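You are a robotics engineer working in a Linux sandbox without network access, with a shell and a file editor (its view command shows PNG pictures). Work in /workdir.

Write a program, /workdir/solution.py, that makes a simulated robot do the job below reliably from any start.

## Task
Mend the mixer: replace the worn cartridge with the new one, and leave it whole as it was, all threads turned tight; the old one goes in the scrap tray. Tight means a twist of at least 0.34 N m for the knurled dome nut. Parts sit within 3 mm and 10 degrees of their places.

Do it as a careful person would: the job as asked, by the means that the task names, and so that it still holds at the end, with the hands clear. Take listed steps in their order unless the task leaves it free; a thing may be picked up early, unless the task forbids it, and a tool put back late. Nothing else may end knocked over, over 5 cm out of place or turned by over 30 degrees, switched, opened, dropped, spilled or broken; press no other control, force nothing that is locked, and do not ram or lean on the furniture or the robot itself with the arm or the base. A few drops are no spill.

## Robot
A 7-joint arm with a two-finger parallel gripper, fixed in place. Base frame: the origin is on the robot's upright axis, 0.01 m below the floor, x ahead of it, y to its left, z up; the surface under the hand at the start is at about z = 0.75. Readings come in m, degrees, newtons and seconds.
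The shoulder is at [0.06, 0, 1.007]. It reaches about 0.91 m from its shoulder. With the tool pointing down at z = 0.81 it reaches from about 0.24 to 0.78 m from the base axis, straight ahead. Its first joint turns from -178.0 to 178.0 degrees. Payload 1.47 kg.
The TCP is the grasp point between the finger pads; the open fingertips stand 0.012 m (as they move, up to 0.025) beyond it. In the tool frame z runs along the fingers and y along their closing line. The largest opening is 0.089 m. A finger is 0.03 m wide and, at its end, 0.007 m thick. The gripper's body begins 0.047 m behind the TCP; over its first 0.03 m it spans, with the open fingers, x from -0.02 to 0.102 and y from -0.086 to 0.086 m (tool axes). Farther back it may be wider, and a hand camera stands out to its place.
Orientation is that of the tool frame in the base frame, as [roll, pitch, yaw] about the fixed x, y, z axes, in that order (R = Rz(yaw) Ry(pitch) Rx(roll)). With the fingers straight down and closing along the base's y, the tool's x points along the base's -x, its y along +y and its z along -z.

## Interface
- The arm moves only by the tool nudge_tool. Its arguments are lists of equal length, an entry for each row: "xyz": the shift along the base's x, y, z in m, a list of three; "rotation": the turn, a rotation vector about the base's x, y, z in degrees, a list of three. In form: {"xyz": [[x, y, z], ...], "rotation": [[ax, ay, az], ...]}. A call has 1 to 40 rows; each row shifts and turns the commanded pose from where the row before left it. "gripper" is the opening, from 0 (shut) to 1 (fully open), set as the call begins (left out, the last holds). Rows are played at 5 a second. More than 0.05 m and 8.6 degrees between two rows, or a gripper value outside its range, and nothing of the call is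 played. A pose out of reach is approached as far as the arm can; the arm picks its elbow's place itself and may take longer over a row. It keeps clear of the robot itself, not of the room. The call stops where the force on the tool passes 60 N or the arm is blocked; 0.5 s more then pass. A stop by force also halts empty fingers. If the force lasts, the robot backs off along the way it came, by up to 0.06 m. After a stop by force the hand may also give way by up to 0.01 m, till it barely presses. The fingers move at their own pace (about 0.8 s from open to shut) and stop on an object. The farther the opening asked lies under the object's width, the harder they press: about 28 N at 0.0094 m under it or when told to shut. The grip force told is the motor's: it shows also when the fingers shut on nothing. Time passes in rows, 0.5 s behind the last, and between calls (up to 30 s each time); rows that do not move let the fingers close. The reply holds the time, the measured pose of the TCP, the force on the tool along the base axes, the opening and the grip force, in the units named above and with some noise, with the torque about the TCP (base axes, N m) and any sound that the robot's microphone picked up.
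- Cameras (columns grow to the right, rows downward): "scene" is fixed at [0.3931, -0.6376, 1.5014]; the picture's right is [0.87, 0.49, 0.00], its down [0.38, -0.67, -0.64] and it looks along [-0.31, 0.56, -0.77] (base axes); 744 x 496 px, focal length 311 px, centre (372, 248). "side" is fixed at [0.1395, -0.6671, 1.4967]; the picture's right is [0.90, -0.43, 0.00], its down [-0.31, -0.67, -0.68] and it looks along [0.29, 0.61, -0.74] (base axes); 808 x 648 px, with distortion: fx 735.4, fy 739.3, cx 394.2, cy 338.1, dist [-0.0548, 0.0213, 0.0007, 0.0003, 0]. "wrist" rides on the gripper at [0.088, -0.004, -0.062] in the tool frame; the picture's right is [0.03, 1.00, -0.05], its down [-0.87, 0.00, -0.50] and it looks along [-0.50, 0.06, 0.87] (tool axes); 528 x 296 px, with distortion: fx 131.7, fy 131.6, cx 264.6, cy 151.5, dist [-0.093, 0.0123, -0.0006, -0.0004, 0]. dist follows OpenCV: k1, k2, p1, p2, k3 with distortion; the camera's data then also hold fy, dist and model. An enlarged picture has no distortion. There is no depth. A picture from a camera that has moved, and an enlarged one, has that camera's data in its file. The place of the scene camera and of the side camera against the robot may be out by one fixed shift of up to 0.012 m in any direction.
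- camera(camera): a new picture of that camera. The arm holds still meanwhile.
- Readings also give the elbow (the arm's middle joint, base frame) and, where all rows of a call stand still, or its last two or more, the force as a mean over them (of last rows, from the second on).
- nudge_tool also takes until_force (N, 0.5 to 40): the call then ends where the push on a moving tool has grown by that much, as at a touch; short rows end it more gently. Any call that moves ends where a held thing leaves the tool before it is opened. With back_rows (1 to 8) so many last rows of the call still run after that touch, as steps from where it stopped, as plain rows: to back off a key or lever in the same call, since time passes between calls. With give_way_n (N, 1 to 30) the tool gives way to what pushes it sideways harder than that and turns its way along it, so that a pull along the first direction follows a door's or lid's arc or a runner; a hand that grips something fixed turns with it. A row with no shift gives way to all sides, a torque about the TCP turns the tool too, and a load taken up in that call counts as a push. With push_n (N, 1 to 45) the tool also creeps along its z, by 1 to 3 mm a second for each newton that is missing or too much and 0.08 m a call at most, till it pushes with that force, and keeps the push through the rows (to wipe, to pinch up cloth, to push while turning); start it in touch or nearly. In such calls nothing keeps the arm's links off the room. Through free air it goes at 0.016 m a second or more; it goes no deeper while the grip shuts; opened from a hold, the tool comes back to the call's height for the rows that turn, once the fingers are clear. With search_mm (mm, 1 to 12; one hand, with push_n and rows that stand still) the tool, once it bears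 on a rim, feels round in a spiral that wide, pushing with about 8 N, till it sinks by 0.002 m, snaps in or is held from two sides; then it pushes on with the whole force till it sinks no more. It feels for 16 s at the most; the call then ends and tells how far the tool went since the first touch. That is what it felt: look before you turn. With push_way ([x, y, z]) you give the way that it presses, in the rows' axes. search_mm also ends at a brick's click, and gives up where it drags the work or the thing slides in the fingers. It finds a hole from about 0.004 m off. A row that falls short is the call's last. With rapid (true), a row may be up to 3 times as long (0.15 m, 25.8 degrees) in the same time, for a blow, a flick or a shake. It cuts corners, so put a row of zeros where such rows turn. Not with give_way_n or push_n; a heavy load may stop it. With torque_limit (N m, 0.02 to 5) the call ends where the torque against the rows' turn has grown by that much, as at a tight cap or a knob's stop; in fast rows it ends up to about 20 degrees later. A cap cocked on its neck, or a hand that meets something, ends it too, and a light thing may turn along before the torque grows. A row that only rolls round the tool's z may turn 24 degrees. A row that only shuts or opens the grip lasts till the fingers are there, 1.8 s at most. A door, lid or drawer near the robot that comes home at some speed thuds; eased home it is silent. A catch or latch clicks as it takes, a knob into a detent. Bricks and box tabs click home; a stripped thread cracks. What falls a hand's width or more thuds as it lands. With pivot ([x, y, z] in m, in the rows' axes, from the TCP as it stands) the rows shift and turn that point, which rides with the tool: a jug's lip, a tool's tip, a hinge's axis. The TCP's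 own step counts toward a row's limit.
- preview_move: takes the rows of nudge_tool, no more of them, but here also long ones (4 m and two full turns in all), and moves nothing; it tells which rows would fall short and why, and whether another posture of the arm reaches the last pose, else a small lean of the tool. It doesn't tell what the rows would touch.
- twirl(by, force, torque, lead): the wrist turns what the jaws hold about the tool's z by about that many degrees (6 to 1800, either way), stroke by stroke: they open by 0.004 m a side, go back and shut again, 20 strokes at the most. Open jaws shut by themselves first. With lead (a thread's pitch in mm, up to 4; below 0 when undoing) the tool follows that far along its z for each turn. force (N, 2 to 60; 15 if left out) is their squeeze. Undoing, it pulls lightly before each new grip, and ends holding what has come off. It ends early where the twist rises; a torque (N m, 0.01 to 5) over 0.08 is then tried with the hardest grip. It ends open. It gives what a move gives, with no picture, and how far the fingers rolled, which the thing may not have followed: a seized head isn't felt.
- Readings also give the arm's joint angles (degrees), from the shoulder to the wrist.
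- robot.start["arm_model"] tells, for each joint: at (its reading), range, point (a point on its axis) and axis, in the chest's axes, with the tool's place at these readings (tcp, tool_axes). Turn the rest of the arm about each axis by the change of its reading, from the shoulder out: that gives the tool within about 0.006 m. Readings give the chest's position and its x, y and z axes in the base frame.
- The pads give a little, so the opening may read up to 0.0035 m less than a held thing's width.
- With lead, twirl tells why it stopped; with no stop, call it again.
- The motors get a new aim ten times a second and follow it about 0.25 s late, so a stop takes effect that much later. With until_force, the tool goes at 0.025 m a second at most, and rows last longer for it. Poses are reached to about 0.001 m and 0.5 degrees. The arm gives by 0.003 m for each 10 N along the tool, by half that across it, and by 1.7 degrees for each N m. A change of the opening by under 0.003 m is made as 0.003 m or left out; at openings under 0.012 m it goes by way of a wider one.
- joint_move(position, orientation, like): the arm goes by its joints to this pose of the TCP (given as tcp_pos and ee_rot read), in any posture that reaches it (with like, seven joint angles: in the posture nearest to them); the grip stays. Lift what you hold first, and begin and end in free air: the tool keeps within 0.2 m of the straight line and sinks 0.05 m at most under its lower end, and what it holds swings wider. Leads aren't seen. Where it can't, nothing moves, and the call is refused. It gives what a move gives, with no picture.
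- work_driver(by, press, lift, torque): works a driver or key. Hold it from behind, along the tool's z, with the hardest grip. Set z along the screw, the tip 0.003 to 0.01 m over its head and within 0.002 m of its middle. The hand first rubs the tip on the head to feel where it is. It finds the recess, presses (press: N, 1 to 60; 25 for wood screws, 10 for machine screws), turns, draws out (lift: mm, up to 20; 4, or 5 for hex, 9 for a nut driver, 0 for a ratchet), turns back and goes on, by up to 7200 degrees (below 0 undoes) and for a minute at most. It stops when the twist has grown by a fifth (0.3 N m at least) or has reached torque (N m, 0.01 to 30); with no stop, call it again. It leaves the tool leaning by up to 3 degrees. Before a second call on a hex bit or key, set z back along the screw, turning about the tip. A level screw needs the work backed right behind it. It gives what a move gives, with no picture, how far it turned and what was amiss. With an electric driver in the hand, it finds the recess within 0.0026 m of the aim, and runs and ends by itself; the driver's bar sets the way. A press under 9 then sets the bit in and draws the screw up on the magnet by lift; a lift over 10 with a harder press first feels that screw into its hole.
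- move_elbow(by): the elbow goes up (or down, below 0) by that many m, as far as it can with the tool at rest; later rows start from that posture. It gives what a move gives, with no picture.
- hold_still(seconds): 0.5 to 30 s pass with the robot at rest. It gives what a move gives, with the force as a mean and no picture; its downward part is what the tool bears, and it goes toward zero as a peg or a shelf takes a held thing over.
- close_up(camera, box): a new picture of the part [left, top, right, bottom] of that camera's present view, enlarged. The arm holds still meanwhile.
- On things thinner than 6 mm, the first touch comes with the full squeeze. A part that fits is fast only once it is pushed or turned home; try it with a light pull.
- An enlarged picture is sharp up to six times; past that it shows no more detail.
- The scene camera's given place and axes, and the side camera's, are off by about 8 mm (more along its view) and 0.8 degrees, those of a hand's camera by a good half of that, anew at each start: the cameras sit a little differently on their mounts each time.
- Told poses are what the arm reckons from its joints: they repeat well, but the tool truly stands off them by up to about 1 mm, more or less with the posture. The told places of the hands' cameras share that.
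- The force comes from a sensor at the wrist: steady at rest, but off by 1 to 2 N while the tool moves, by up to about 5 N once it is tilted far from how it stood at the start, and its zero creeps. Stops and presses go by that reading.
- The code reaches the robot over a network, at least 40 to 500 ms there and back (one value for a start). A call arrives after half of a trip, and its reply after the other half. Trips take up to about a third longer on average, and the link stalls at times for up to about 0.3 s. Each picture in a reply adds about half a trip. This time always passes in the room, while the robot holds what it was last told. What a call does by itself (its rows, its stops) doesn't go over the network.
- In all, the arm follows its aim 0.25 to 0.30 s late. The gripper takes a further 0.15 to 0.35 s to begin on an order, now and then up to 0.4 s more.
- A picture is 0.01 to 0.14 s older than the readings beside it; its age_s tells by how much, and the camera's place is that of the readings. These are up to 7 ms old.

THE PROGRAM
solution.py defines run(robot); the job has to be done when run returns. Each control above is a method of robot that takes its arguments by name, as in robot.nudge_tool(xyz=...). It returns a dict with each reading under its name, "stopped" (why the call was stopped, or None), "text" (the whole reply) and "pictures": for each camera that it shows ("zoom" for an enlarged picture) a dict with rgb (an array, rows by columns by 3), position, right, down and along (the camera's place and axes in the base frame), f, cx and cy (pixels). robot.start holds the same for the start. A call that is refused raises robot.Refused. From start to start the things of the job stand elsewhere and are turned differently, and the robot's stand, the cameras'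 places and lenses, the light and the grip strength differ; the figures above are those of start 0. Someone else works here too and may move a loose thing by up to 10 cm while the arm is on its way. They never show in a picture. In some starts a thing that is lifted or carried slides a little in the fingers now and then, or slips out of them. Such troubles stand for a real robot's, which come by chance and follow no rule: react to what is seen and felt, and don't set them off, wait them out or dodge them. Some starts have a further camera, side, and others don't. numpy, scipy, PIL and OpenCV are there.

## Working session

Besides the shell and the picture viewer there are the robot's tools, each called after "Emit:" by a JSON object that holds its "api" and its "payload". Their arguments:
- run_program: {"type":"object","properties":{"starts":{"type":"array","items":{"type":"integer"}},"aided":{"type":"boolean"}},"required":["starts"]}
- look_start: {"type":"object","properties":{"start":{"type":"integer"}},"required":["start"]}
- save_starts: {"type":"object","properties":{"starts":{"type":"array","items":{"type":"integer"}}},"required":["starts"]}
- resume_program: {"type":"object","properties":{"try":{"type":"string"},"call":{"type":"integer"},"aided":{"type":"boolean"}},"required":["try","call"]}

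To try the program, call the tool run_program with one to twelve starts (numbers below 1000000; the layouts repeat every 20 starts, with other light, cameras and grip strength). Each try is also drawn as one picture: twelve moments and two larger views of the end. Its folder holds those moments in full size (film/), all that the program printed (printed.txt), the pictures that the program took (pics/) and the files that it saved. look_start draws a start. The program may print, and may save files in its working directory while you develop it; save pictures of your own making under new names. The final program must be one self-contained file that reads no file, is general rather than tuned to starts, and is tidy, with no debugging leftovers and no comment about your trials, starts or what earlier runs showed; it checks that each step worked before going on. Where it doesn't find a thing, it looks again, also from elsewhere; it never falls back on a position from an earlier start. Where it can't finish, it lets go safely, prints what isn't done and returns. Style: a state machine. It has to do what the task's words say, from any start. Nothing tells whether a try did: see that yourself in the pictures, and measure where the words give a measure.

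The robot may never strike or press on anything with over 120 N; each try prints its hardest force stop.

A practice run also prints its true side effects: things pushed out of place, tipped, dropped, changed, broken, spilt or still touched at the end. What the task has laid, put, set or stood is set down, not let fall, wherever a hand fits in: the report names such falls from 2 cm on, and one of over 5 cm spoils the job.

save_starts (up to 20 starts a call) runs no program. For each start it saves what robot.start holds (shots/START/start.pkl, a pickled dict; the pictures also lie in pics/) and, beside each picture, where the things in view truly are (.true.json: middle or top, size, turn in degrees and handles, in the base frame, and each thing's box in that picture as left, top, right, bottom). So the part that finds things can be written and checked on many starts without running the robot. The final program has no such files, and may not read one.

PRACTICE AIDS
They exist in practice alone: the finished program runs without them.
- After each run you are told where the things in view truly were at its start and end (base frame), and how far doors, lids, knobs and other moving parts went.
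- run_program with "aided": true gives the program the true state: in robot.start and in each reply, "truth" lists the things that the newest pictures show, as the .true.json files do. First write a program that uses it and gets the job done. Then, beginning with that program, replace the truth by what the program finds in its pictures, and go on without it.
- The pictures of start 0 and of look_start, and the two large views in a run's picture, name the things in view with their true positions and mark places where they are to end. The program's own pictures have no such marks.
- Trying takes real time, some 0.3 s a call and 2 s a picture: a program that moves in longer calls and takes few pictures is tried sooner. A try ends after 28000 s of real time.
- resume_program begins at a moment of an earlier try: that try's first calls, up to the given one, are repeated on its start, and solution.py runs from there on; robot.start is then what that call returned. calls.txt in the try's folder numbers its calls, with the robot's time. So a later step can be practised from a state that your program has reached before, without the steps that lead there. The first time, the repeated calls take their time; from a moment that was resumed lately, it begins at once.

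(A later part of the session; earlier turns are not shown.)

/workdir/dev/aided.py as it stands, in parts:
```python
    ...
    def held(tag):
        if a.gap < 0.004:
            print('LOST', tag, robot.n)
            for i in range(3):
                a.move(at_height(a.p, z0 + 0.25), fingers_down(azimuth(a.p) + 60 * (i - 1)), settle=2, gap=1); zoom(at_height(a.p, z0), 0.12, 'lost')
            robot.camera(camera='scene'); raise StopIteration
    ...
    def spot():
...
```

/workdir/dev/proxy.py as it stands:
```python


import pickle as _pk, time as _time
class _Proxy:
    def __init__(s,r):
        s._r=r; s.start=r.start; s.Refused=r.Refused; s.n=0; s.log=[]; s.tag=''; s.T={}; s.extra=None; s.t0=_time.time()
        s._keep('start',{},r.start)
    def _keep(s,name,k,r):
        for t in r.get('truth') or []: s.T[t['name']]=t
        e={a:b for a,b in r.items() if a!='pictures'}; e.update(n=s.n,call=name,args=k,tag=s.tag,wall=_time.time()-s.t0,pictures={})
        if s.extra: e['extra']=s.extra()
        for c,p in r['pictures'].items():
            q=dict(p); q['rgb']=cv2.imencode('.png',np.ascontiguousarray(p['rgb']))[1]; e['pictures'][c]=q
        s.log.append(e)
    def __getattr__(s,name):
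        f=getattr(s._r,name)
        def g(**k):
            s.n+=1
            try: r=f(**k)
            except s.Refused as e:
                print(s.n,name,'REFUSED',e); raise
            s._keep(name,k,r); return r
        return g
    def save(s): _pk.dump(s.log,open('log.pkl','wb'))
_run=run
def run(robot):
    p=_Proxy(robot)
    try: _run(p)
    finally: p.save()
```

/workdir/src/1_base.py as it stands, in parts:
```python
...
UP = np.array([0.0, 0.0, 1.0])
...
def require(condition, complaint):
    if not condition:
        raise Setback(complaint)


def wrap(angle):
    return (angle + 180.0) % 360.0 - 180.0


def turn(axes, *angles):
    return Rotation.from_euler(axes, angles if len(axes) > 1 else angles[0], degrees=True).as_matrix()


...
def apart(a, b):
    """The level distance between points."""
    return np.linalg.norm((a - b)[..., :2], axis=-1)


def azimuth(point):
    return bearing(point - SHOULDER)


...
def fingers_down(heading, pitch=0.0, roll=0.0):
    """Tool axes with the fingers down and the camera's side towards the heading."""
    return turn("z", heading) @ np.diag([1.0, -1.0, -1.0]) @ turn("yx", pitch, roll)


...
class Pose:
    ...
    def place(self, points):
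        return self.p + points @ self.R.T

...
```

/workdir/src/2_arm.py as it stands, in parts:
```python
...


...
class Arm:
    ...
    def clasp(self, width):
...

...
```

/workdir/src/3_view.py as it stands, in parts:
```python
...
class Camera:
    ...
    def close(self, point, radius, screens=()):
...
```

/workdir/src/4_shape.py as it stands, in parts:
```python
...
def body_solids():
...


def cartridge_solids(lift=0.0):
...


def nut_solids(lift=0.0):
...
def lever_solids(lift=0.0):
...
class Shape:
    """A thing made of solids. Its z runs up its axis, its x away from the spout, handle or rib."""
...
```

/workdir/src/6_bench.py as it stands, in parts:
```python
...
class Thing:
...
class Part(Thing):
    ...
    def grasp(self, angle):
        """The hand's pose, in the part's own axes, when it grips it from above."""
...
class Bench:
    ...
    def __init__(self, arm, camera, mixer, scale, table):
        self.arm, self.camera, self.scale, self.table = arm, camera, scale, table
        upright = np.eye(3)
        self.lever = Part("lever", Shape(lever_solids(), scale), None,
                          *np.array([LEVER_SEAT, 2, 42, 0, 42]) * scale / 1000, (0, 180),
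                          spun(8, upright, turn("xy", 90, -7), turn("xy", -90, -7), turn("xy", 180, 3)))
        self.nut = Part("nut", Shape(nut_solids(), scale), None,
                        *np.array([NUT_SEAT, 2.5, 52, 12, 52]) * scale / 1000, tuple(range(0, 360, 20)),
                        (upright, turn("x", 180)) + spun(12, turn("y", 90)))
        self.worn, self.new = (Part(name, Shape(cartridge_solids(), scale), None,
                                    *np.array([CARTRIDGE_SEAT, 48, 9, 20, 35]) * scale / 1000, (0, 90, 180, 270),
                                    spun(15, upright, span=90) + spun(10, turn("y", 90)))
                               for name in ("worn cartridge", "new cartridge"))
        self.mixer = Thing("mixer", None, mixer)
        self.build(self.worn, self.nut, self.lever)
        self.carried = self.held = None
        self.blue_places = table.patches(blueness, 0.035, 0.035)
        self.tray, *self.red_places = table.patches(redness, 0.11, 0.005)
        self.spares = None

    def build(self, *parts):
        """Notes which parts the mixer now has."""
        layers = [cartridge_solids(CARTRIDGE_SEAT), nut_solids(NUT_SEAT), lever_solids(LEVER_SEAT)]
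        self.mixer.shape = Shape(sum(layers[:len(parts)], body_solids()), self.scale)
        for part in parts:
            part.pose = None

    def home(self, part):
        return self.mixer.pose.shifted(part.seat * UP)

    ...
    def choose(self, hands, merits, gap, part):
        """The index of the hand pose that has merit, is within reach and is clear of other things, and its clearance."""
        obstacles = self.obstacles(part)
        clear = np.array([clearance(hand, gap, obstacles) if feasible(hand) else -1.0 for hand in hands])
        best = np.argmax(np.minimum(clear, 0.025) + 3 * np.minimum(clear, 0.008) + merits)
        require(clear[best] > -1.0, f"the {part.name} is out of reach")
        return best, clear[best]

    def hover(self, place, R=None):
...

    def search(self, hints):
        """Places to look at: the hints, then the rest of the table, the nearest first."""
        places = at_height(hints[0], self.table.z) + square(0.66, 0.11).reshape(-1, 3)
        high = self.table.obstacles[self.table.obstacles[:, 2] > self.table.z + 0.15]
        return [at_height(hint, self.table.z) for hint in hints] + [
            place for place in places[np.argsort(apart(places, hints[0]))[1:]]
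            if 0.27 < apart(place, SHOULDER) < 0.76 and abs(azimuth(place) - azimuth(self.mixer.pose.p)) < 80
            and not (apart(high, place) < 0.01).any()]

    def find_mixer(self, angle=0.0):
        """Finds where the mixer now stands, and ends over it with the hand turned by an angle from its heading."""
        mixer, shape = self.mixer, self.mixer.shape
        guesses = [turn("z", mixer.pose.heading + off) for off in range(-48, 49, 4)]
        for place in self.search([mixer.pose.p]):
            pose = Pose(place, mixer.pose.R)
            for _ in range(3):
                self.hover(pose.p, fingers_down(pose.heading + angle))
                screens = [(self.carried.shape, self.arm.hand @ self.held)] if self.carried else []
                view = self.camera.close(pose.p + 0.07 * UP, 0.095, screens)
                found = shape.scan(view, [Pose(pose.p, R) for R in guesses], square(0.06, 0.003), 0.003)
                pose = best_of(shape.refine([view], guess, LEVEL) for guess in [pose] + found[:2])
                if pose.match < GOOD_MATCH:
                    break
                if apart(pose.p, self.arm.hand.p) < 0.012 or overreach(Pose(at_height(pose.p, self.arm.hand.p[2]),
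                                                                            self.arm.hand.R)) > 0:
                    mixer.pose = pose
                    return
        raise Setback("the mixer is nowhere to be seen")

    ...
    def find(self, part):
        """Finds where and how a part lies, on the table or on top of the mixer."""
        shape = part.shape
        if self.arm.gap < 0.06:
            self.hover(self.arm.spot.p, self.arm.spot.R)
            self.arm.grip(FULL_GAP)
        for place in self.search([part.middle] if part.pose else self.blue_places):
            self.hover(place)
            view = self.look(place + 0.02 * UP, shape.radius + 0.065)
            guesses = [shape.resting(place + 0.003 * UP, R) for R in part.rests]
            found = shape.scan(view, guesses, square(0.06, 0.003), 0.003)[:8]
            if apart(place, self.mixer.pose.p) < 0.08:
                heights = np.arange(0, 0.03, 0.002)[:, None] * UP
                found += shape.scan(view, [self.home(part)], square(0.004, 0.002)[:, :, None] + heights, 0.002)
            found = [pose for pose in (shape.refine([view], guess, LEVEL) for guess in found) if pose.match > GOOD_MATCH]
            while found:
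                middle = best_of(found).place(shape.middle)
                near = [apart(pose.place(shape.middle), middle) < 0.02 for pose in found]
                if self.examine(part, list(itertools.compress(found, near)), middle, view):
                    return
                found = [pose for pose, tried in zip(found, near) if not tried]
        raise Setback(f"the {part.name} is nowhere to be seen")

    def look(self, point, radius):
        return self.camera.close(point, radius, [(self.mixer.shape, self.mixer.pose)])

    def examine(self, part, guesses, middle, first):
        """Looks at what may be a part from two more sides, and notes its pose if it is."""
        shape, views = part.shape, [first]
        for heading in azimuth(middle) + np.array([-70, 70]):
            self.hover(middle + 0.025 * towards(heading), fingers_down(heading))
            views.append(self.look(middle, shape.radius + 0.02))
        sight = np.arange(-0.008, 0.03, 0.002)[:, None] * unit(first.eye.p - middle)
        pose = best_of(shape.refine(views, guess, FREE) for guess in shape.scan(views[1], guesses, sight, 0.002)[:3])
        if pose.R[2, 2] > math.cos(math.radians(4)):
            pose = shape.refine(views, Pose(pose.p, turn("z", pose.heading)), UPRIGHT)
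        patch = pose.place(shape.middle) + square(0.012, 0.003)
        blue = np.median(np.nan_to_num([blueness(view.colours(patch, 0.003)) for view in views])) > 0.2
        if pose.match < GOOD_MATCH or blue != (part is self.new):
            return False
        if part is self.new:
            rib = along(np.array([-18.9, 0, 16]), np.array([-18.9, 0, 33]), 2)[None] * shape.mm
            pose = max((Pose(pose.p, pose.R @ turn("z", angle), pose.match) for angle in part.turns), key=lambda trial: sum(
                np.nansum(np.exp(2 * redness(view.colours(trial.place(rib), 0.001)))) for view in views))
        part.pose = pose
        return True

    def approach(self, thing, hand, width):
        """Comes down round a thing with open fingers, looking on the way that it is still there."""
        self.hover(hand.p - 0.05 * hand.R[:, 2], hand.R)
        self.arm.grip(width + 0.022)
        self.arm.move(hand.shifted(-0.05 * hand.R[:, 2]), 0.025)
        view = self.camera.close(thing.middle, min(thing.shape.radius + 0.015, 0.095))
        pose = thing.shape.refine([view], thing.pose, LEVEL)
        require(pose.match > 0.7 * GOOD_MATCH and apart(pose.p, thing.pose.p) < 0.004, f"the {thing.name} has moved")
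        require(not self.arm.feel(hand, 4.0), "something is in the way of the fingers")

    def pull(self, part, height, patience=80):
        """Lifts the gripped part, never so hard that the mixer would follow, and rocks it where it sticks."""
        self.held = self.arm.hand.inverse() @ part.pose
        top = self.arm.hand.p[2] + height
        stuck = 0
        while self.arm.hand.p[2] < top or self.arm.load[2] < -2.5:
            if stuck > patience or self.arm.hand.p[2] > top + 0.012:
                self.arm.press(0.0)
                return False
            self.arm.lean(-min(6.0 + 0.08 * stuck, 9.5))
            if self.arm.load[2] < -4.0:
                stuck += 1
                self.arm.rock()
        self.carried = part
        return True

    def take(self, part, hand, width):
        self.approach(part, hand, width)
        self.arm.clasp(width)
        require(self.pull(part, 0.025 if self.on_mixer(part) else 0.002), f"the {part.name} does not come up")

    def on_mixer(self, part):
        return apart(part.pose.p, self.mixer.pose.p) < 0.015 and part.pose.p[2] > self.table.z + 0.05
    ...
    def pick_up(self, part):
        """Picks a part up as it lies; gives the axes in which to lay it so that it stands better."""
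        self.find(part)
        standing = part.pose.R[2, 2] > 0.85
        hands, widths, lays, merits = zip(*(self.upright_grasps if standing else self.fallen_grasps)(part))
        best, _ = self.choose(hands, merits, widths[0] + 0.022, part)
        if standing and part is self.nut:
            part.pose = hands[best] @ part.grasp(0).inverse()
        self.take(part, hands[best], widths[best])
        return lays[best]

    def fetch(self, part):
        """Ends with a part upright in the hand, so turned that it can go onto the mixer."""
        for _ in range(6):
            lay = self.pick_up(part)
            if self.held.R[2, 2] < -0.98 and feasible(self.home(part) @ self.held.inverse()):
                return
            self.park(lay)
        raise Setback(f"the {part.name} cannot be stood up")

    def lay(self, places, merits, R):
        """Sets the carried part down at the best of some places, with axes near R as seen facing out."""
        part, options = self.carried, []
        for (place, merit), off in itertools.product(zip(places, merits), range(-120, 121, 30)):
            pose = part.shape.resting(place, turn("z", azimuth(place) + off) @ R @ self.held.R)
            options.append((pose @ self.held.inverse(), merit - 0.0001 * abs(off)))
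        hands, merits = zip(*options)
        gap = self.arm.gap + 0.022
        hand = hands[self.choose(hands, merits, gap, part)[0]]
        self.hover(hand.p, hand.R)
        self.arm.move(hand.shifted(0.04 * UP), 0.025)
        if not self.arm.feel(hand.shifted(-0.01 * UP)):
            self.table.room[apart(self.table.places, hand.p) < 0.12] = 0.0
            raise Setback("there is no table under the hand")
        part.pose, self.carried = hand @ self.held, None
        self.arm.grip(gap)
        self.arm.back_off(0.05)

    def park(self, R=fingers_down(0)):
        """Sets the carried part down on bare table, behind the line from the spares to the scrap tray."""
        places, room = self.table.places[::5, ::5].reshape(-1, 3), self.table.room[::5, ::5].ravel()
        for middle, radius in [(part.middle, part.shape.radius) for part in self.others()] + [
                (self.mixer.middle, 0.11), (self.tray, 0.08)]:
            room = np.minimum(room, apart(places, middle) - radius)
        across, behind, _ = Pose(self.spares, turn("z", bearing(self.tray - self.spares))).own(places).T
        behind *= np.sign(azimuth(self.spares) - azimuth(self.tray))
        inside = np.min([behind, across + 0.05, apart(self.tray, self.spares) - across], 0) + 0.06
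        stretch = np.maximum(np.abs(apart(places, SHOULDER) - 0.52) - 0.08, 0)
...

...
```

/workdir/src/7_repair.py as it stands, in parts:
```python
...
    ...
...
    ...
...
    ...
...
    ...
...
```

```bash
        merits = np.minimum(np.minimum(room, inside), 0.1) - 0.5 * stretch - 0.04 * apart(places, self.mixer.pose.p)
        best = np.argsort(-merits)[:60]
        self.lay(places[best], merits[best], R)

    def check_hold(self):
        """Sees how far the carried part has slid down in the fingers."""
        shape, pose = self.carried.shape, self.arm.hand @ self.held
        view = self.camera.close(pose.place(shape.middle) - 0.005 * UP, shape.radius + 0.01)
        pose = shape.scan(view, [pose], np.arange(-0.016, 0.002, 0.0005)[:, None] * UP, 0.001)[0]
        self.held = self.arm.hand.inverse() @ shape.refine([view], pose, FREE[[2]])

    def fit(self, part, within):
        """Lowers the carried part onto the mixer and feels about until it sinks to within a height of its seat."""
        self.find_mixer(self.held.inverse().heading)
        home = self.home(part)
        tries = [np.zeros(3)] + [radius * towards(home.heading + 180 * i + 360 * (i // 2) / count)
                                 for radius, count in ((0.0017, 6), (0.0034, 10)) for i in range(count)]
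        for off in tries:
            hand = home.shifted(off) @ self.held.inverse()
            self.arm.move(Pose(at_height(hand.p, self.arm.hand.p[2]), hand.R))
            self.arm.feel(hand.shifted(-0.003 * UP), 4.0)
            self.check_hold()
            part.pose = self.arm.hand @ self.held
            if part.pose.p[2] < home.p[2] + within:
                self.carried = None
                return
            self.arm.back_off(0.004)
        raise Setback(f"the {part.name} does not go on")

    def push_home(self, top, snaps=lambda: False):
        """Presses on the mixer's axis with shut fingers, harder each time, until its top is down to a height."""
        self.arm.back_off(0.03)
        self.hover(self.arm.spot.p, fingers_down(self.mixer.pose.heading))
        self.arm.grip(0.0)
        home = Pose(at_height(self.arm.spot.p, self.table.z + top * self.scale + tip_length(0)), self.arm.spot.R)
        require(self.arm.feel(home.shifted(-0.008 * UP)), "there is nothing to press on")
        require(abs(self.arm.hand.p[2] - home.p[2] - 0.008) < 0.011, "it does not stand at the right height")
        for force in (25, 40, 52):
            self.arm.press(force)
            self.arm.press(1.0)
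            self.arm.back_off(0.005)
            self.arm.feel(home.shifted(-0.008 * UP))
            if snaps() or self.arm.hand.p[2] < home.p[2] + 0.0005:
                return
        require(self.arm.hand.p[2] < home.p[2] + 0.001, "it does not go home")

    def let_go(self):
        """Frees the hand after a setback: what it still carries is set down, and the open fingers back off."""
        if self.carried and self.arm.holding:
            self.park(turn("z", -self.arm.spot.heading) @ self.arm.spot.R)
            return
        if self.carried:
            self.carried.pose, self.carried = self.arm.hand @ self.held, None
            self.carried.pose.p[2] = self.table.z
        self.arm.grip(self.arm.gap + 0.015)
        self.arm.back_off(np.clip(self.table.z + 0.2 - self.arm.hand.p[2], 0.0, 0.05))
E
python3 - <<'E'
s=open('/workdir/src/6_bench.py').read()
s=s.replace('''            self.carried.pose, self.carried = self.arm.hand @ self.held, None
            self.carried.pose.p[2] = self.table.z
''','''            self.carried.pose = self.carried.shape.resting(at_height(self.arm.hand.p, self.table.z), np.eye(3))
            self.carried = None
''')
open('/workdir/src/6_bench.py','w').write(s)
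s=open('/workdir/src/2_arm.py').read()
s=s.replace('''def way(start''','''def facing(hand):
    """The heading of a hand, whatever its lean."""
    return bearing([hand.R[0, 0] - hand.R[1, 1], hand.R[1, 0] + hand.R[0, 1]])


def feasible(hand):
    wrist = hand.p - HAND_LENGTH * hand.R[:, 2]
    turned = abs(wrap(facing(hand) - azimuth(wrist)))
    return overreach(hand) < 0 and apart(wrist, SHOULDER) > 0.2 and turned < WRIST_RANGE + 10


def clearance(hand, gap, obstacles):
    """The distance from the fingers, the gripper and the wrist to the nearest of some points; below 0 inside."""
    points = hand.own(obstacles[apart(obstacles, hand.p) < 0.3])[:, None]
    middles = [[0.0, 0.0, -0.012], [0.042, 0.0, -0.077], [0.0, 0.0, -0.19]]
    halves = [[0.015, gap / 2 + 0.015, 0.035], [0.064, 0.086, 0.03], [0.05, 0.06, 0.11]]
    return np.min((np.abs(points - middles) - halves).max(-1), initial=1.0)


def way(start''')
s=s.replace("        heading = bearing([hand.R[0, 0] - hand.R[1, 1], hand.R[1, 0] + hand.R[0, 1]])\n        lean","        heading = facing(hand)\n        lean")
open('/workdir/src/2_arm.py','w').write(s)
s=open('/workdir/src/1_base.py').read()
s=s.replace("KNURL_TOP = 0.1067\n","KNURL_TOP = 0.1067\nCARTRIDGE_SEAT, NUT_SEAT, LEVER_SEAT = 68.7, 85.0, 118.7\nTHREAD_PITCH = 0.0015\n")
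s=s.replace("FREE = np.diag","UPRIGHT = np.eye(6)[[0, 1, 2, 5]]\nFREE = np.diag").replace("GOOD_MATCH = 0.25","GOOD_MATCH = 0.27")
s=s.replace("from dataclasses import dataclass\n","from dataclasses import dataclass\nfrom functools import partial\n")
s+='''

def best_of(poses):
    return max(poses, key=lambda pose: pose.match)
'''
open('/workdir/src/1_base.py','w').write(s)
s=open('/workdir/src/4_shape.py').read()
s=s.replace(''', lift=lift, spacing=1.5),
            Block(((-19.9, -17.5), (-2.5, 2.5), (2, 33)), lift=lift)]''',''', lift=lift, spacing=1.5)]''').replace("facing","sides")
open('/workdir/src/4_shape.py','w').write(s)
E
cat > src/7_repair.py <<'E'


class Repair:
    """The state machine: each state is one step of the job, and checks that it worked."""

    def __init__(self, robot):
        self.robot = robot
        self.arm = Arm(robot)
        self.camera = Camera(robot, self.arm)
        self.dots = self.bench = None
        self.push = 28.0
        # state: (its step, the state that follows it, the state that follows a setback)
        self.states = {
            "find the mixer": (self.find_mixer, "measure the mixer", "find the mixer"),
            "measure the mixer": (self.measure_mixer, "survey the table", "find the mixer"),
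            "survey the table": (self.survey_table, "pull the lever off", "find the mixer"),
            "pull the lever off": (self.pull_lever, "lay the lever aside", "check the lever"),
            "lay the lever aside": (self.lay_aside, "check the lever", "check the lever"),
            "check the lever": (self.check_lever, "unscrew the nut", "pull the lever off"),
            "unscrew the nut": (self.unscrew_nut, "lay the nut aside", "check the nut"),
            "lay the nut aside": (self.lay_aside, "check the nut", "check the nut"),
            "check the nut": (self.check_nut, "pull the worn cartridge", "unscrew the nut"),
            "pull the worn cartridge": (self.pull_worn, "scrap the worn cartridge", "pick the worn cartridge up"),
            "pick the worn cartridge up": (self.pick_worn, "scrap the worn cartridge", "pick the worn cartridge up"),
            "scrap the worn cartridge": (self.scrap_worn, "put the new cartridge in", "pick the worn cartridge up"),
            "put the new cartridge in": (self.insert_new, "start the nut", "put the new cartridge in"),
            "start the nut": (self.start_nut, "screw the nut down", "start the nut"),
            "screw the nut down": (self.screw_nut, "tighten the nut", "take the nut off again"),
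            "take the nut off again": (self.free_nut, "start the nut", "start the nut"),
            "tighten the nut": (self.tighten_nut, "put the lever on", "screw the nut down"),
            "put the lever on": (self.fit_lever, "inspect the mixer", "put the lever on"),
            "inspect the mixer": (self.inspect, "done", "inspect the mixer"),
        }

    def run(self, state="find the mixer"):
        setbacks = Counter()
        while state != "done" and setbacks[state] < 5:
            step, then, otherwise = self.states[state]
            try:
                step()
                state = then
            except (Setback, self.robot.Refused) as setback:
                print(f"Could not {state}: {setback}.")
                setbacks[state] += 1
                self.recover()
                state = otherwise
        while state != "done":
            print(f"Not done: {state}.")
            state = self.states[state][1]

    def recover(self):
        for _ in range(3):
            try:
                if self.bench:
                    self.bench.let_go()
                else:
                    self.arm.back_off(0.03)
                return
            except (Setback, self.robot.Refused) as setback:
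                print(f"Could not free the hand: {setback}.")

    def find_mixer(self):
        """Looks over the table for the red and the blue dot on the lever's cap."""
        start = azimuth(self.arm.hand.p)
        self.arm.swing(Pose(polar(start, 0.4, 1.12), fingers_down(start)))
        self.arm.grip(FULL_GAP)
        places = [polar(angle, radius, TABLE_HEIGHT + CAP_TOP)
                  for radius, count in ((0.39, 7), (0.56, 9), (0.64, 10)) for angle in np.linspace(-55, 75, count)]
        for place in sorted(places, key=lambda place: apart(place, polar(start / 2 + 10, 0.47, 0))):
            self.arm.move(Pose(at_height(place, 1.07), fingers_down(azimuth(place))))
            self.dots = find_dots(self.camera.close(place, 0.11), place, 0.14, 0.0008)
            if self.dots is not None:
                return
        raise Setback("the dots on its cap are nowhere to be seen")

    def measure_mixer(self):
        """Sights the dots from all round and touches the cap, which also tells how the camera truly sits."""
        views, pixels = [], []
        for angle, *offset in LOOKOUTS:
            cap = self.dots.mean(0)
            heading = azimuth(cap) + angle
            self.arm.move(Pose(cap + turn("z", heading) @ offset, fingers_down(heading)))
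            views.append(self.camera.close(cap, 0.03))
            seen = find_dots(views[-1], cap, 0.03, 0.00025)
            require(seen is not None, "the dots went out of sight")
            pixels.append(views[-1].project(seen))
            self.dots, misfit = seen, 0.0
            if len(views) > 1:
                self.camera.fix, self.dots, misfit = triangulate(views, pixels, seen)
            require(misfit < 0.0008 and abs(self.dots[0, 2] - TABLE_HEIGHT - CAP_TOP) < 0.05, "the sightings disagree")
        self.arm.grip(0.0)
        cap = self.dots.mean(0) + tip_length(0) * UP
        require(self.arm.feel(Pose(cap - 0.015 * UP, self.arm.spot.R)), "its cap is not where it was seen")
        rise = (self.arm.hand.p[2] - cap[2]) * UP
        require(abs(rise[2]) < 0.009, "its cap is not where it was seen")
        self.camera.fix[:3] += rise @ views[-1].eye.R
        self.dots += rise
        self.arm.back_off(0.04)
        self.arm.grip(FULL_GAP)

    def survey_table(self):
        red, blue = self.dots
        scale = apart(red, blue) / DOT_SPACING
        R = turn("z", bearing(red - blue) - 90)
        mixer = Pose((red + blue) / 2 - R @ [0.002, 0.0, CAP_TOP] * scale, R)
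        views = []
        self.arm.move(Pose(at_height(self.arm.spot.p, 1.05), self.arm.spot.R))
        for heading in azimuth(mixer.p) + np.array([-35, -8, 20, 48]):
            radius = np.clip(apart(mixer.p, SHOULDER) - 0.1, 0.39, 0.48)
            self.arm.move(Pose(polar(heading, radius, 1.07), fingers_down(heading, 28)))
            views.append(self.camera.wide())
        self.bench = bench = Bench(self.arm, self.camera, mixer, scale, Table(views, mixer.p))
        bench.find(bench.new)
        bench.spares = bench.new.pose.p

    def grip_on_mixer(self, part, rise=0.0):
        bench = self.bench
        bench.find_mixer()
        bench.approach(bench.mixer, bench.home(part).shifted(rise * UP) @ part.grasp(0), part.width)

    def pull_off(self, part, height, *left):
        bench = self.bench
        bench.build(*left, part)
        try:
            self.grip_on_mixer(part)
        finally:
            part.pose = bench.home(part)
            bench.build(*left)
        self.arm.clasp(part.width)
        require(bench.pull(part, height), "it sits too tight")

    def pull_lever(self):
        self.pull_off(self.bench.lever, 0.02, self.bench.worn, self.bench.nut)

    def pull_worn(self):
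        self.pull_off(self.bench.worn, 0.026)

    def lay_aside(self):
        self.bench.park()

    def check_off(self, part):
        if self.bench.on_mixer(part):
            self.bench.find_mixer()
            part.pose = self.bench.home(part)
        self.bench.find(part)
        require(not self.bench.on_mixer(part), "it is still on the mixer")

    def check_lever(self):
        self.check_off(self.bench.lever)

    def check_nut(self):
        self.check_off(self.bench.nut)

    def regrip_nut(self, wrist):
        """Opens the fingers, turns the wrist to an angle and grips the knurl again."""
        arm, nut = self.arm, self.bench.nut
        arm.grip(nut.width + 0.012)
        arm.roll(wrist - arm.wrist)
        hand = nut.pose @ nut.grasp(0)
        arm.move(Pose(hand.p, fingers_down(arm.spot.heading)), 0.005)
        arm.clasp(nut.width)

    def stroke(self, angle, push, rate, limit):
        """Turns the gripped nut while bearing down on it; False where the twist rose to the limit."""
        arm, nut = self.arm, self.bench.nut
        before = arm.hand.p[2]
        arm.press(push)
        free = arm.roll(angle, rate, THREAD_PITCH * angle / 360, torque_limit=limit)
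        arm.press(0.0)
        nut.pose = nut.pose.shifted(np.clip(arm.hand.p[2] - before, -THREAD_PITCH, THREAD_PITCH) * UP)
        return free

    def unscrew_nut(self):
        arm, bench, nut = self.arm, self.bench, self.bench.nut
        bench.build(bench.worn, nut)
        try:
            self.grip_on_mixer(nut)
        finally:
            nut.pose = bench.home(nut)
            bench.build(bench.worn)
        self.regrip_nut(-WRIST_RANGE)
        if not self.stroke(40, 15.0, 3.0, 0.2):
            self.wrench(1)
        for _ in range(9):
            self.regrip_nut(-WRIST_RANGE)
            self.stroke(2 * WRIST_RANGE, 0.0, 15.0, 0.3)
            if bench.pull(nut, 0.008, patience=0):
                return
        raise Setback("it does not come off")

    def free_nut(self):
        self.unscrew_nut()
        self.bench.park()

    def pick_worn(self):
        bench = self.bench
        if bench.on_mixer(bench.worn):
            bench.find_mixer()
            bench.worn.pose = bench.home(bench.worn)
        bench.pick_up(bench.worn)

    def scrap_worn(self):
        bench = self.bench
        R = turn("z", -self.arm.spot.heading) @ self.arm.spot.R
        bench.find_tray()
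        bench.lay([bench.tray + 0.004 * UP], [0.0], R)
        bench.find(bench.worn)
        bench.find_tray()
        require(apart(bench.worn.middle, bench.tray) < 0.035, "it is not in the tray")

    def insert_new(self):
        bench = self.bench
        bench.fetch(bench.new)
        bench.fit(bench.new, 0.017)
        self.arm.grip(0.035)
        bench.push_home(STEM_TOP)
        bench.build(bench.new)

    def start_nut(self):
        arm, bench = self.arm, self.bench
        bench.fetch(bench.nut)
        bench.fit(bench.nut, 0.0065)
        arm.roll(WRIST_RANGE - arm.wrist, 15.0)
        self.stroke(-2 * WRIST_RANGE, 6.0, 7.0, 0.12)
        bench.nut.pose = Pose(at_height(bench.mixer.pose.p, bench.nut.pose.p[2]), np.eye(3))

    def screw_nut(self):
        bench = self.bench
        if not self.arm.holding:
            self.grip_on_mixer(bench.nut)
            bench.nut.pose = bench.home(bench.nut)
        for _ in range(9):
            self.regrip_nut(WRIST_RANGE)
            free = self.stroke(-2 * WRIST_RANGE, 10.0, 7.0, 0.12)
            if not free and bench.nut.pose.p[2] < bench.home(bench.nut).p[2] + 0.002:
                self.arm.grip(bench.nut.width + 0.02)
                bench.build(bench.new, bench.nut)
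                return
        raise Setback("it does not run down its thread")

    def wrench(self, sense):
        """Turns the nut hard, the fingertips on the knurl's ledge holding the mixer down; gives the twist reached."""
        arm, bench = self.arm, self.bench
        ledge = bench.mixer.pose.p + (KNURL_TOP * bench.scale + 0.0015 + tip_length(0.94 * bench.nut.width)) * UP
        arm.grip(bench.nut.width + 0.012)
        arm.move(Pose(ledge, fingers_down(azimuth(ledge) - 12 * sense)), 0.005)
        arm.clasp(bench.nut.width)
        arm.press(self.push)
        reached = 0.0
        for _ in range(10):
            arm.roll(3 * sense, 1.6)
            twists = []
            for _ in range(8):
                arm.rest()
                twists.append(-sense * arm.load[5])
            reached = max(reached, np.mean(twists))
            if reached > 1.35 * TIGHT or arm.hand.p[2] < ledge[2] - 0.012:
                break
            arm.lean(self.push)
        arm.roll(-1.0 * sense)
        arm.press(0.0)
        arm.grip(bench.nut.width + 0.02)
        return reached

    def tighten_nut(self):
        self.grip_on_mixer(self.bench.nut, 0.02)
        reached = self.wrench(-1)
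        self.push = min(self.push + 8, 44)
        require(reached > TIGHT, f"the twist reached only {reached:.2f} N m")

    def fit_lever(self):
        arm, bench = self.arm, self.bench
        bench.fetch(bench.lever)
        arm.sounds.clear()
        bench.fit(bench.lever, 0.007)
        arm.press(12.0)
        arm.press(0.0)
        arm.grip(bench.lever.width + 0.022)
        bench.push_home(CAP_TOP, lambda: any("snap" in sound for sound in arm.sounds))
        bench.build(bench.new, bench.nut, bench.lever)

    def inspect(self):
        self.arm.back_off(0.03)
        self.arm.grip(FULL_GAP)
        self.bench.find_mixer()
        self.arm.move(self.arm.spot.shifted(0.1 * UP))
        print("The mixer is mended, and the worn cartridge lies in the scrap tray.")


def run(robot):
    Repair(robot).run()
E
python3 - <<'E'
s=open('/workdir/src/1_base.py').read()
s=s.replace("THREAD_PITCH = 0.0015\n","""THREAD_PITCH = 0.0015
TIGHT = 0.34

# The hand's turn and its offset from the lever's cap for each picture that measures the mixer.
LOOKOUTS = [(0, 0.0, 0.0, 0.14), (0, -0.08, 0.0, 0.12), (0, -0.02, 0.06, 0.055), (0, -0.02, -0.06, 0.05),
            (110, 0.0, 0.0, 0.05), (-110, 0.0, 0.0, 0.05), (0, 0.0, 0.0, 0.045)]
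""")
open('/workdir/src/1_base.py','w').write(s)
E
```

```text
(no output)
```

```bash
cd /workdir && python3 - <<'E'
def sub(f,*pairs):
    s=open(f).read()
    for a,b in pairs:
        assert s.count(a)==1,(f,a,s.count(a)); s=s.replace(a,b)
    open(f,'w').write(s)
sub('src/6_bench.py',
('''        self.mixer = Thing("mixer", None, mixer)
        self.build(self.worn, self.nut, self.lever)
        self.carried = self.held = None
''','''        layers = [cartridge_solids(CARTRIDGE_SEAT), nut_solids(NUT_SEAT), lever_solids(LEVER_SEAT)]
        self.stages = [Shape(sum(layers[:count], body_solids()), scale) for count in range(4)]
        self.fitted = [self.worn, self.nut, self.lever]
        self.mixer = Thing("mixer", self.stages[3], mixer)
        self.carried = self.held = self.righting = None
        self.foiled = []
'''),
('''    def build(self, *parts):
        """Notes which parts the mixer now has."""
        layers = [cartridge_solids(CARTRIDGE_SEAT), nut_solids(NUT_SEAT), lever_solids(LEVER_SEAT)]
        self.mixer.shape = Shape(sum(layers[:len(parts)], body_solids()), self.scale)
        for part in parts:
            part.pose = None
''','''    def attach(self, part):
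        self.fitted.append(part)
        self.mixer.shape, part.pose = self.stages[len(self.fitted)], None

    def detach(self, part):
        self.fitted.remove(part)
        self.mixer.shape, part.pose = self.stages[len(self.fitted)], self.home(part)
'''),
('''        """The index of the hand pose that has merit, is within reach and is clear of other things, and its clearance."""''','''        """The index of the best hand pose: within reach, clear of other things and not foiled before."""'''),
('''        best = np.argmax(np.minimum(clear, 0.025) + 3 * np.minimum(clear, 0.008) + merits)
''','''        foiled = np.array([sum(apart(hand.p, old.p) < 0.01 and np.trace(hand.R.T @ old.R) > 2.6 for old in self.foiled)
                           for hand in hands])
        best = np.argmax(np.minimum(clear, 0.025) + 3 * np.minimum(clear, 0.008) - 0.04 * foiled + merits)
'''),
("        return best, clear[best]\n","        return best\n"),
("        best, _ = self.choose(","        best = self.choose("),
("hands[self.choose(hands, merits, gap, part)[0]]","hands[self.choose(hands, merits, gap, part)]"),
('''                screens = [(self.carried.shape, self.arm.hand @ self.held)] if self.carried else []
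                view = self.camera.close(pose.p + 0.07 * UP, 0.095, screens)
''','''                view = self.look(mixer, pose.p + 0.07 * UP, 0.095)
'''),
("self.look(place + 0.02 * UP,","self.look(part, place + 0.02 * UP,"),
("self.look(middle, shape","self.look(part, middle, shape"),
('''    def look(self, point, radius):
        return self.camera.close(point, radius, [(self.mixer.shape, self.mixer.pose)])

''',''),
('''    def search(self, hints):''','''    def look(self, thing, point, radius):
        """A close view for a thing, which knows what the mixer and the carried part hide."""
        if self.carried:
            self.carried.pose = self.arm.hand @ self.held
        return self.camera.close(point, radius, [(other.shape, other.pose) for other in (self.mixer, self.carried)
                                                 if other not in (thing, None)])

    def search(self, hints):'''),
("view = self.camera.close(thing.middle,","view = self.look(thing, thing.middle,"),
("view = self.camera.close(pose.place(shape.middle) - 0.005","view = self.look(self.carried, pose.place(shape.middle) - 0.005"),
("        self.carried = part\n","        self.carried, self.righting = part, fingers_down(0)\n"),
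('''    def take(self, part, hand, width):
        self.approach(part, hand, width)
        self.arm.clasp(width)
        require(self.pull(part, 0.025 if self.on_mixer(part) else 0.002), f"the {part.name} does not come up")

''',''),
('''        """Picks a part up as it lies; gives the axes in which to lay it so that it stands better."""''','''        """Picks a part up as it lies, and notes how to lay it down so that it stands better."""'''),
('''        self.take(part, hands[best], widths[best])
        return lays[best]
''','''        self.foiled.append(hands[best])
        self.approach(part, hands[best], widths[best])
        self.arm.clasp(widths[best])
        self.foiled.pop()
        require(self.pull(part, 0.025 if self.on_mixer(part) else 0.002), f"the {part.name} does not come up")
        self.righting = lays[best]
'''),
("            lay = self.pick_up(part)\n","            self.pick_up(part)\n"),
("self.park(lay)","self.park()"),
("def park(self, R=fingers_down(0)):","def park(self):"),
("self.lay(places[best], merits[best], R)","self.lay(places[best], merits[best], self.righting)"),
('self.park(turn("z", -self.arm.spot.heading) @ self.arm.spot.R)','self.park()'),
)
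s=open('src/7_repair.py').read()
a=s.index("    def pull_off"); b=s.index("    def regrip_nut")
s=s[:a]+'''    def pull_off(self, part, height):
        bench = self.bench
        if part in bench.fitted:
            self.grip_on_mixer(part)
            self.arm.clasp(part.width)
            bench.detach(part)
            require(bench.pull(part, height), "it sits too tight")
        else:
            bench.pick_up(part)

    def pull_lever(self):
        self.pull_off(self.bench.lever, 0.02)

    def pull_worn(self):
        self.pull_off(self.bench.worn, 0.026)

    def lay_aside(self):
        self.bench.park()

    def check_off(self, part):
        bench = self.bench
        if part not in bench.fitted:
            bench.find(part)
            if np.linalg.norm(part.pose.p - bench.home(part).p) < 0.006:
                bench.attach(part)
        require(part not in bench.fitted and not bench.on_mixer(part), "it is still on the mixer")

    def check_lever(self):
        self.check_off(self.bench.lever)

    def check_nut(self):
        self.check_off(self.bench.nut)

'''+s[b:]
a=s.index("    def free_nut"); b=s.index("    def scrap_worn")
s=s[:a]+'''    def free_nut(self):
        self.bench.attach(self.bench.nut)
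        self.unscrew_nut()
        self.bench.park()

'''+s[b:]
open('src/7_repair.py','w').write(s)
sub('src/7_repair.py',
('''        bench.build(bench.worn, nut)
        try:
            self.grip_on_mixer(nut)
        finally:
            nut.pose = bench.home(nut)
            bench.build(bench.worn)
''','''        if nut not in bench.fitted:
            bench.pick_up(nut)
            return
        self.grip_on_mixer(nut)
        bench.detach(nut)
'''),
('''"scrap the worn cartridge", "pick the worn cartridge up"),
            "pick the worn cartridge up": (self.pick_worn, "scrap the worn cartridge", "pick the worn cartridge up"),
''','''"scrap the worn cartridge", "pull the worn cartridge"),
'''),
('"put the new cartridge in", "pick the worn cartridge up")','"put the new cartridge in", "pull the worn cartridge")'),
("bench.build(bench.new)","bench.attach(bench.new)"),
("bench.build(bench.new, bench.nut)","bench.attach(bench.nut)"),
("bench.build(bench.new, bench.nut, bench.lever)","bench.attach(bench.lever)"),
('''            self.grip_on_mixer(bench.nut)
            bench.nut.pose = bench.home(bench.nut)
''','''            self.grip_on_mixer(bench.nut)
            bench.detach(bench.nut)
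'''),
('(self.free_nut, "start the nut", "start the nut")','(self.free_nut, "start the nut", "start the nut")'),
)
sub('src/6_bench.py',
("self.fitted = [self.worn, self.nut, self.lever]","self.fitted = {self.worn, self.nut, self.lever}"),
("self.fitted.append(part)","self.fitted.add(part)"),
("        shape = part.shape\n        if self.arm.gap","        shape = part.shape\n        if part in self.fitted:\n            self.detach(part)\n        if self.arm.gap"))
sub('src/1_base.py',("from functools import partial\n",""))
E
cat > sub.py <<'E'
def sub(f,*pairs):
    s=open(f).read()
    for a,b in pairs:
        assert s.count(a)==1,(f,a,s.count(a)); s=s.replace(a,b)
    open(f,'w').write(s)
def cut(f,a,b,new):
    s=open(f).read(); i=s.index(a); j=s.index(b,i+1) if b else len(s); open(f,'w').write(s[:i]+new+s[j:])
E
cat > dev/spy.py <<'E'

# ---- development only: trace of the calls against the truth
_TR=[]; _STACK=[]; _G={}
_NAMES={'lever':'mixer lever','nut':'knurled dome nut','mixer':'mixer body'}
def _say(t): _TR.append(f"{_G['robot'].n:4d} {'  '*len(_STACK)}{t}")
def _err(th,pose=None):
    r=_G['robot']; t=r.T.get(_NAMES.get(th.name,th.name)); pose=pose or th.pose
    if pose is None: return ''
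    out=f"{th.name} m{pose.match:.2f} at {np.round(pose.p*1000,1)} h{pose.heading:.1f} tilt{math.degrees(math.acos(np.clip(pose.R[2,2],-1,1))):.0f}"
    if t:
        c=pose.place(np.array({'lever':[-32.5,0,18],'nut':[0,0,16],'mixer':[-32.5,0,46.5]}.get(th.name,[-1,0,34]))*th.shape.mm)
        out+=f" ERR {np.round((c-t['centre'])*1000,1)} yaw{wrap(pose.heading-t['yaw']-90):.0f} truetilt{t['tilt']}"
    return out
def _wrap(cls,name,after=None,quiet=False):
    f=getattr(cls,name)
    def g(self,*a,**k):
        r=_G['robot']
        if not quiet: _say(name+' '+' '.join(x.name if isinstance(x,Thing) else f'{x:.4g}' for x in a if isinstance(x,(Thing,int,float))))
        _STACK.append(name); r.tag=name
        try:
            out=f(self,*a,**k)
            if after: _say(('' if not quiet else name+' ')+'= '+after(self,out,*a))
            return out
        except Setback as e:
            if not getattr(e,'said',0): e.said=1; _say(f'!! {name}: {e} gap {_G["arm"].gap} F {_G["arm"].load.round(1)}')
            raise
        finally:
            _STACK.pop(); r.tag=_STACK[-1] if _STACK else ''
    setattr(cls,name,g)
def _st(a): return f"p{np.round(a.hand.p*1000,1)} w{wrap(a.hand.heading-azimuth(a.hand.p)):.0f} lean{math.degrees(math.acos(min(1,-a.hand.R[2,2]))):.1f} F{a.load[:3].round(1)} T{a.load[3:].round(2)} gap{a.gap*1000:.1f}"
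for _n in 'find_mixer survey_table pull_lever pull_worn lay_aside check_off unscrew_nut free_nut scrap_worn insert_new start_nut screw_nut tighten_nut fit_lever inspect recover'.split():
    if hasattr(Repair,_n): _wrap(Repair,_n)
_wrap(Repair,'measure_mixer',lambda s,o:f"fix {np.round(s.camera.fix*1000,1)} s {apart(*s.dots)/.008:.3f}")
_wrap(Repair,'stroke',lambda s,o,*a:f"{a[0]:.0f} {o} nut z {(s.bench.nut.pose.p[2]-s.bench.home(s.bench.nut).p[2])*1000:.1f} {_st(s.arm)}",True)
_wrap(Repair,'wrench',lambda s,o,*a:f"{o}")
_wrap(Bench,'find_mixer',lambda s,o,*a:_err(s.mixer),True)
_wrap(Bench,'find_tray',lambda s,o,*a:f"{s.tray.round(3)} {_G['robot'].T.get('fct scrap',{}).get('top')}",True)
_wrap(Bench,'find'); _wrap(Bench,'examine',lambda s,o,p,*a:f"{o} first {best_of(a[0]).match:.2f} "+(_err(p) if o else f"{np.round(a[1],3)} m{_G['last'].match:.2f}"),True)
_wrap(Bench,'approach',lambda s,o,t,*a:f"{t.name} m{_G['last'].match:.2f} d{np.round((_G['last'].p-t.pose.p)*1000,1)} {_st(s.arm)}",True)
_wrap(Bench,'pull',lambda s,o,*a:f"{o} {_st(s.arm)}",True)
_wrap(Bench,'lay',lambda s,o,*a:_st(s.arm)); _wrap(Bench,'fit',lambda s,o,p,*a:f"over seat {(p.pose.p[2]-s.home(p).p[2])*1000:.1f} {_st(s.arm)}")
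_wrap(Bench,'check_hold',lambda s,o:f"slide {(s.held.p[2]-s.carried.grasp(0).p[2])*1000:.1f} "+_err(s.carried,_G['last']),True)
_wrap(Bench,'push_home',lambda s,o,top,*a:f"over {(s.arm.hand.p[2]-s.table.z-top*s.scale-.0244)*1000:.1f} {s.arm.sounds}")
_wrap(Arm,'press',lambda s,o,f:f"{f} {o} {_st(s)}",True); _wrap(Arm,'feel',lambda s,o,*a:f"{o} {_st(s)}",True)
_refine=Shape.refine
def _ref(self,*a): _G['last']=_refine(self,*a); return _G['last']
Shape.refine=_ref
_init=Repair.__init__
def _ini(self,robot):
    _G['robot']=robot; _G['job']=self; _init(self,robot); _G['arm']=a=self.arm
    def extra():
        b=self.bench; d=dict(aim_p=a.aim.p,aim_R=a.aim.R,p=a.hand.p,R=a.hand.R,gap=a.gap,fix=self.camera.fix.copy(),stack=list(_STACK))
        if b: d.update(s=b.scale,stage=len(b.fitted),mixer=(b.mixer.pose.p,b.mixer.pose.R),carried=b.carried and (b.carried.name,b.held.p,b.held.R))
        return d
    robot.extra=extra
Repair.__init__=_ini
_run0=run
def run(robot):
    np.set_printoptions(suppress=True,linewidth=200)
    try: _run0(robot)
    finally:
        open('trace.txt','w').write('\n'.join(_TR)+'\n'); print('calls',robot.n,'wall',round(robot.log[-1]['wall']))
E
cat > mk.sh <<'E'
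#!/bin/sh
# mk.sh [extra files]: dev build with spy + proxy;  mk.sh final: plain build
cd /workdir
if [ "$1" = final ]; then cat src/*.py > solution.py; else cat src/*.py "$@" dev/spy.py dev/proxy.py > solution.py; fi
python3 -c "import solution" && python3 -m pyflakes solution.py 2>/dev/null; wc -l src/*.py | tail -1
E
chmod +x mk.sh; ./mk.sh
```

```text
 1256 total
```

Emit:
{"api": "run_program", "payload": {"starts": [0,1], "aided": true}}

```text
start 0: the program ran to its end; ended at 2592 s after 1338 calls; force stops 0; side effects: none; picture: runs/018_start0/film.png
truly, at the start (base frame, m): mixer body middle [0.395, -0.061, 0.795], turned -86.0 degrees; new cartridge middle [0.449, 0.137, 0.787], turned 7.0 degrees; knurled dome nut middle [0.427, -0.059, 0.849], turned -109.0 degrees; mixer lever middle [0.395, -0.061, 0.884], turned -86.0 degrees; fct scrap top [0.37, -0.351, 0.754], turned -113.0 degrees; white spares tray middle [0.46, 0.155, 0.756], turned -126.0 degrees; mixer leaflet middle [0.711, -0.19, 0.878], turned -97.0 degrees
truly, at the end (base frame, m): mixer body middle [0.407, -0.083, 0.795], turned -42.0 degrees; new cartridge middle [0.428, -0.06, 0.85], turned -42.0 degrees; knurled dome nut middle [0.429, -0.059, 0.848], turned -48.0 degrees; mixer lever middle [0.502, -0.24, 0.767], turned -178.0 degrees; worn cartridge middle [0.369, -0.349, 0.787], turned -139.0 degrees; fct scrap top [0.37, -0.351, 0.754], turned -113.0 degrees; white spares tray middle [0.46, 0.155, 0.756], turned -126.0 degrees; mixer leaflet middle [0.714, -0.2, 0.878], turned -99.0 degrees; scrap tray middle [0.37, -0.351, 0.762], turned -113.0 degrees; green t-shirt middle [0.666, 0.28, 0.785], its own corners (two of the hem, then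 the upper outer ends) [[0.587, 0.295, 0.753], [0.665, 0.303, 0.751], [0.671, 0.18, 0.751], [0.616, 0.359, 0.752]], the middle of its top edge [0.752, 0.216, 0.751], 17% lying open
Could not start the nut: the nut has moved.
Could not tighten the nut: the mixer is nowhere to be seen.
Could not screw the nut down: the mixer is nowhere to be seen.
Could not take the nut off again: out of reach, approached as far as the arm can.
Could not start the nut: the nut does not come up.
Could not start the nut: the nut does not come up.
Could not start the nut: the nut does not come up.
Could not start the nut: the nut does not come up.
Not done: start the nut.
Not done: screw the nut down.
Not done: tighten the nut.
Not done: put the lever on.
Not done: inspect the mixer.
calls 1338 wall 3310

start 1: the program ran to its end; ended at 1382 s after 681 calls; force stops 0; side effects: none; picture: runs/018_start1/film.png
truly, at the start (base frame, m): mixer body middle [0.447, -0.091, 0.789], turned -68.0 degrees; new cartridge middle [0.408, 0.158, 0.78], turned -97.0 degrees; knurled dome nut middle [0.479, -0.078, 0.847], turned -121.0 degrees; mixer lever middle [0.447, -0.09, 0.884], turned -68.0 degrees; fct scrap top [0.424, -0.403, 0.744], turned -70.0 degrees; scrap tray middle [0.424, -0.403, 0.751], turned -70.0 degrees
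truly, at the end (base frame, m): mixer body middle [0.483, -0.112, 0.789], turned 3.0 degrees; new cartridge middle [0.482, -0.08, 0.847], turned 2.0 degrees; knurled dome nut middle [0.482, -0.078, 0.846], turned 146.0 degrees; mixer lever middle [0.483, -0.112, 0.884], turned 3.0 degrees; worn cartridge middle [0.424, -0.402, 0.78], turned -138.0 degrees; fct scrap top [0.424, -0.403, 0.744], turned -70.0 degrees; mixer leaflet middle [0.753, -0.044, 0.866], turned -81.0 degrees; white spares tray middle [0.435, 0.166, 0.746], turned -76.0 degrees; scrap tray middle [0.424, -0.403, 0.751], turned -70.0 degrees
Could not tighten the nut: the twist reached only 0.33 N m.
Could not tighten the nut: the twist reached only 0.21 N m.
Could not tighten the nut: the twist reached only 0.17 N m.
Could not tighten the nut: the twist reached only 0.01 N m.
Could not put the lever on: the lever has moved.
The mixer is mended, and the worn cartridge lies in the scrap tray.
calls 681 wall 1667
```

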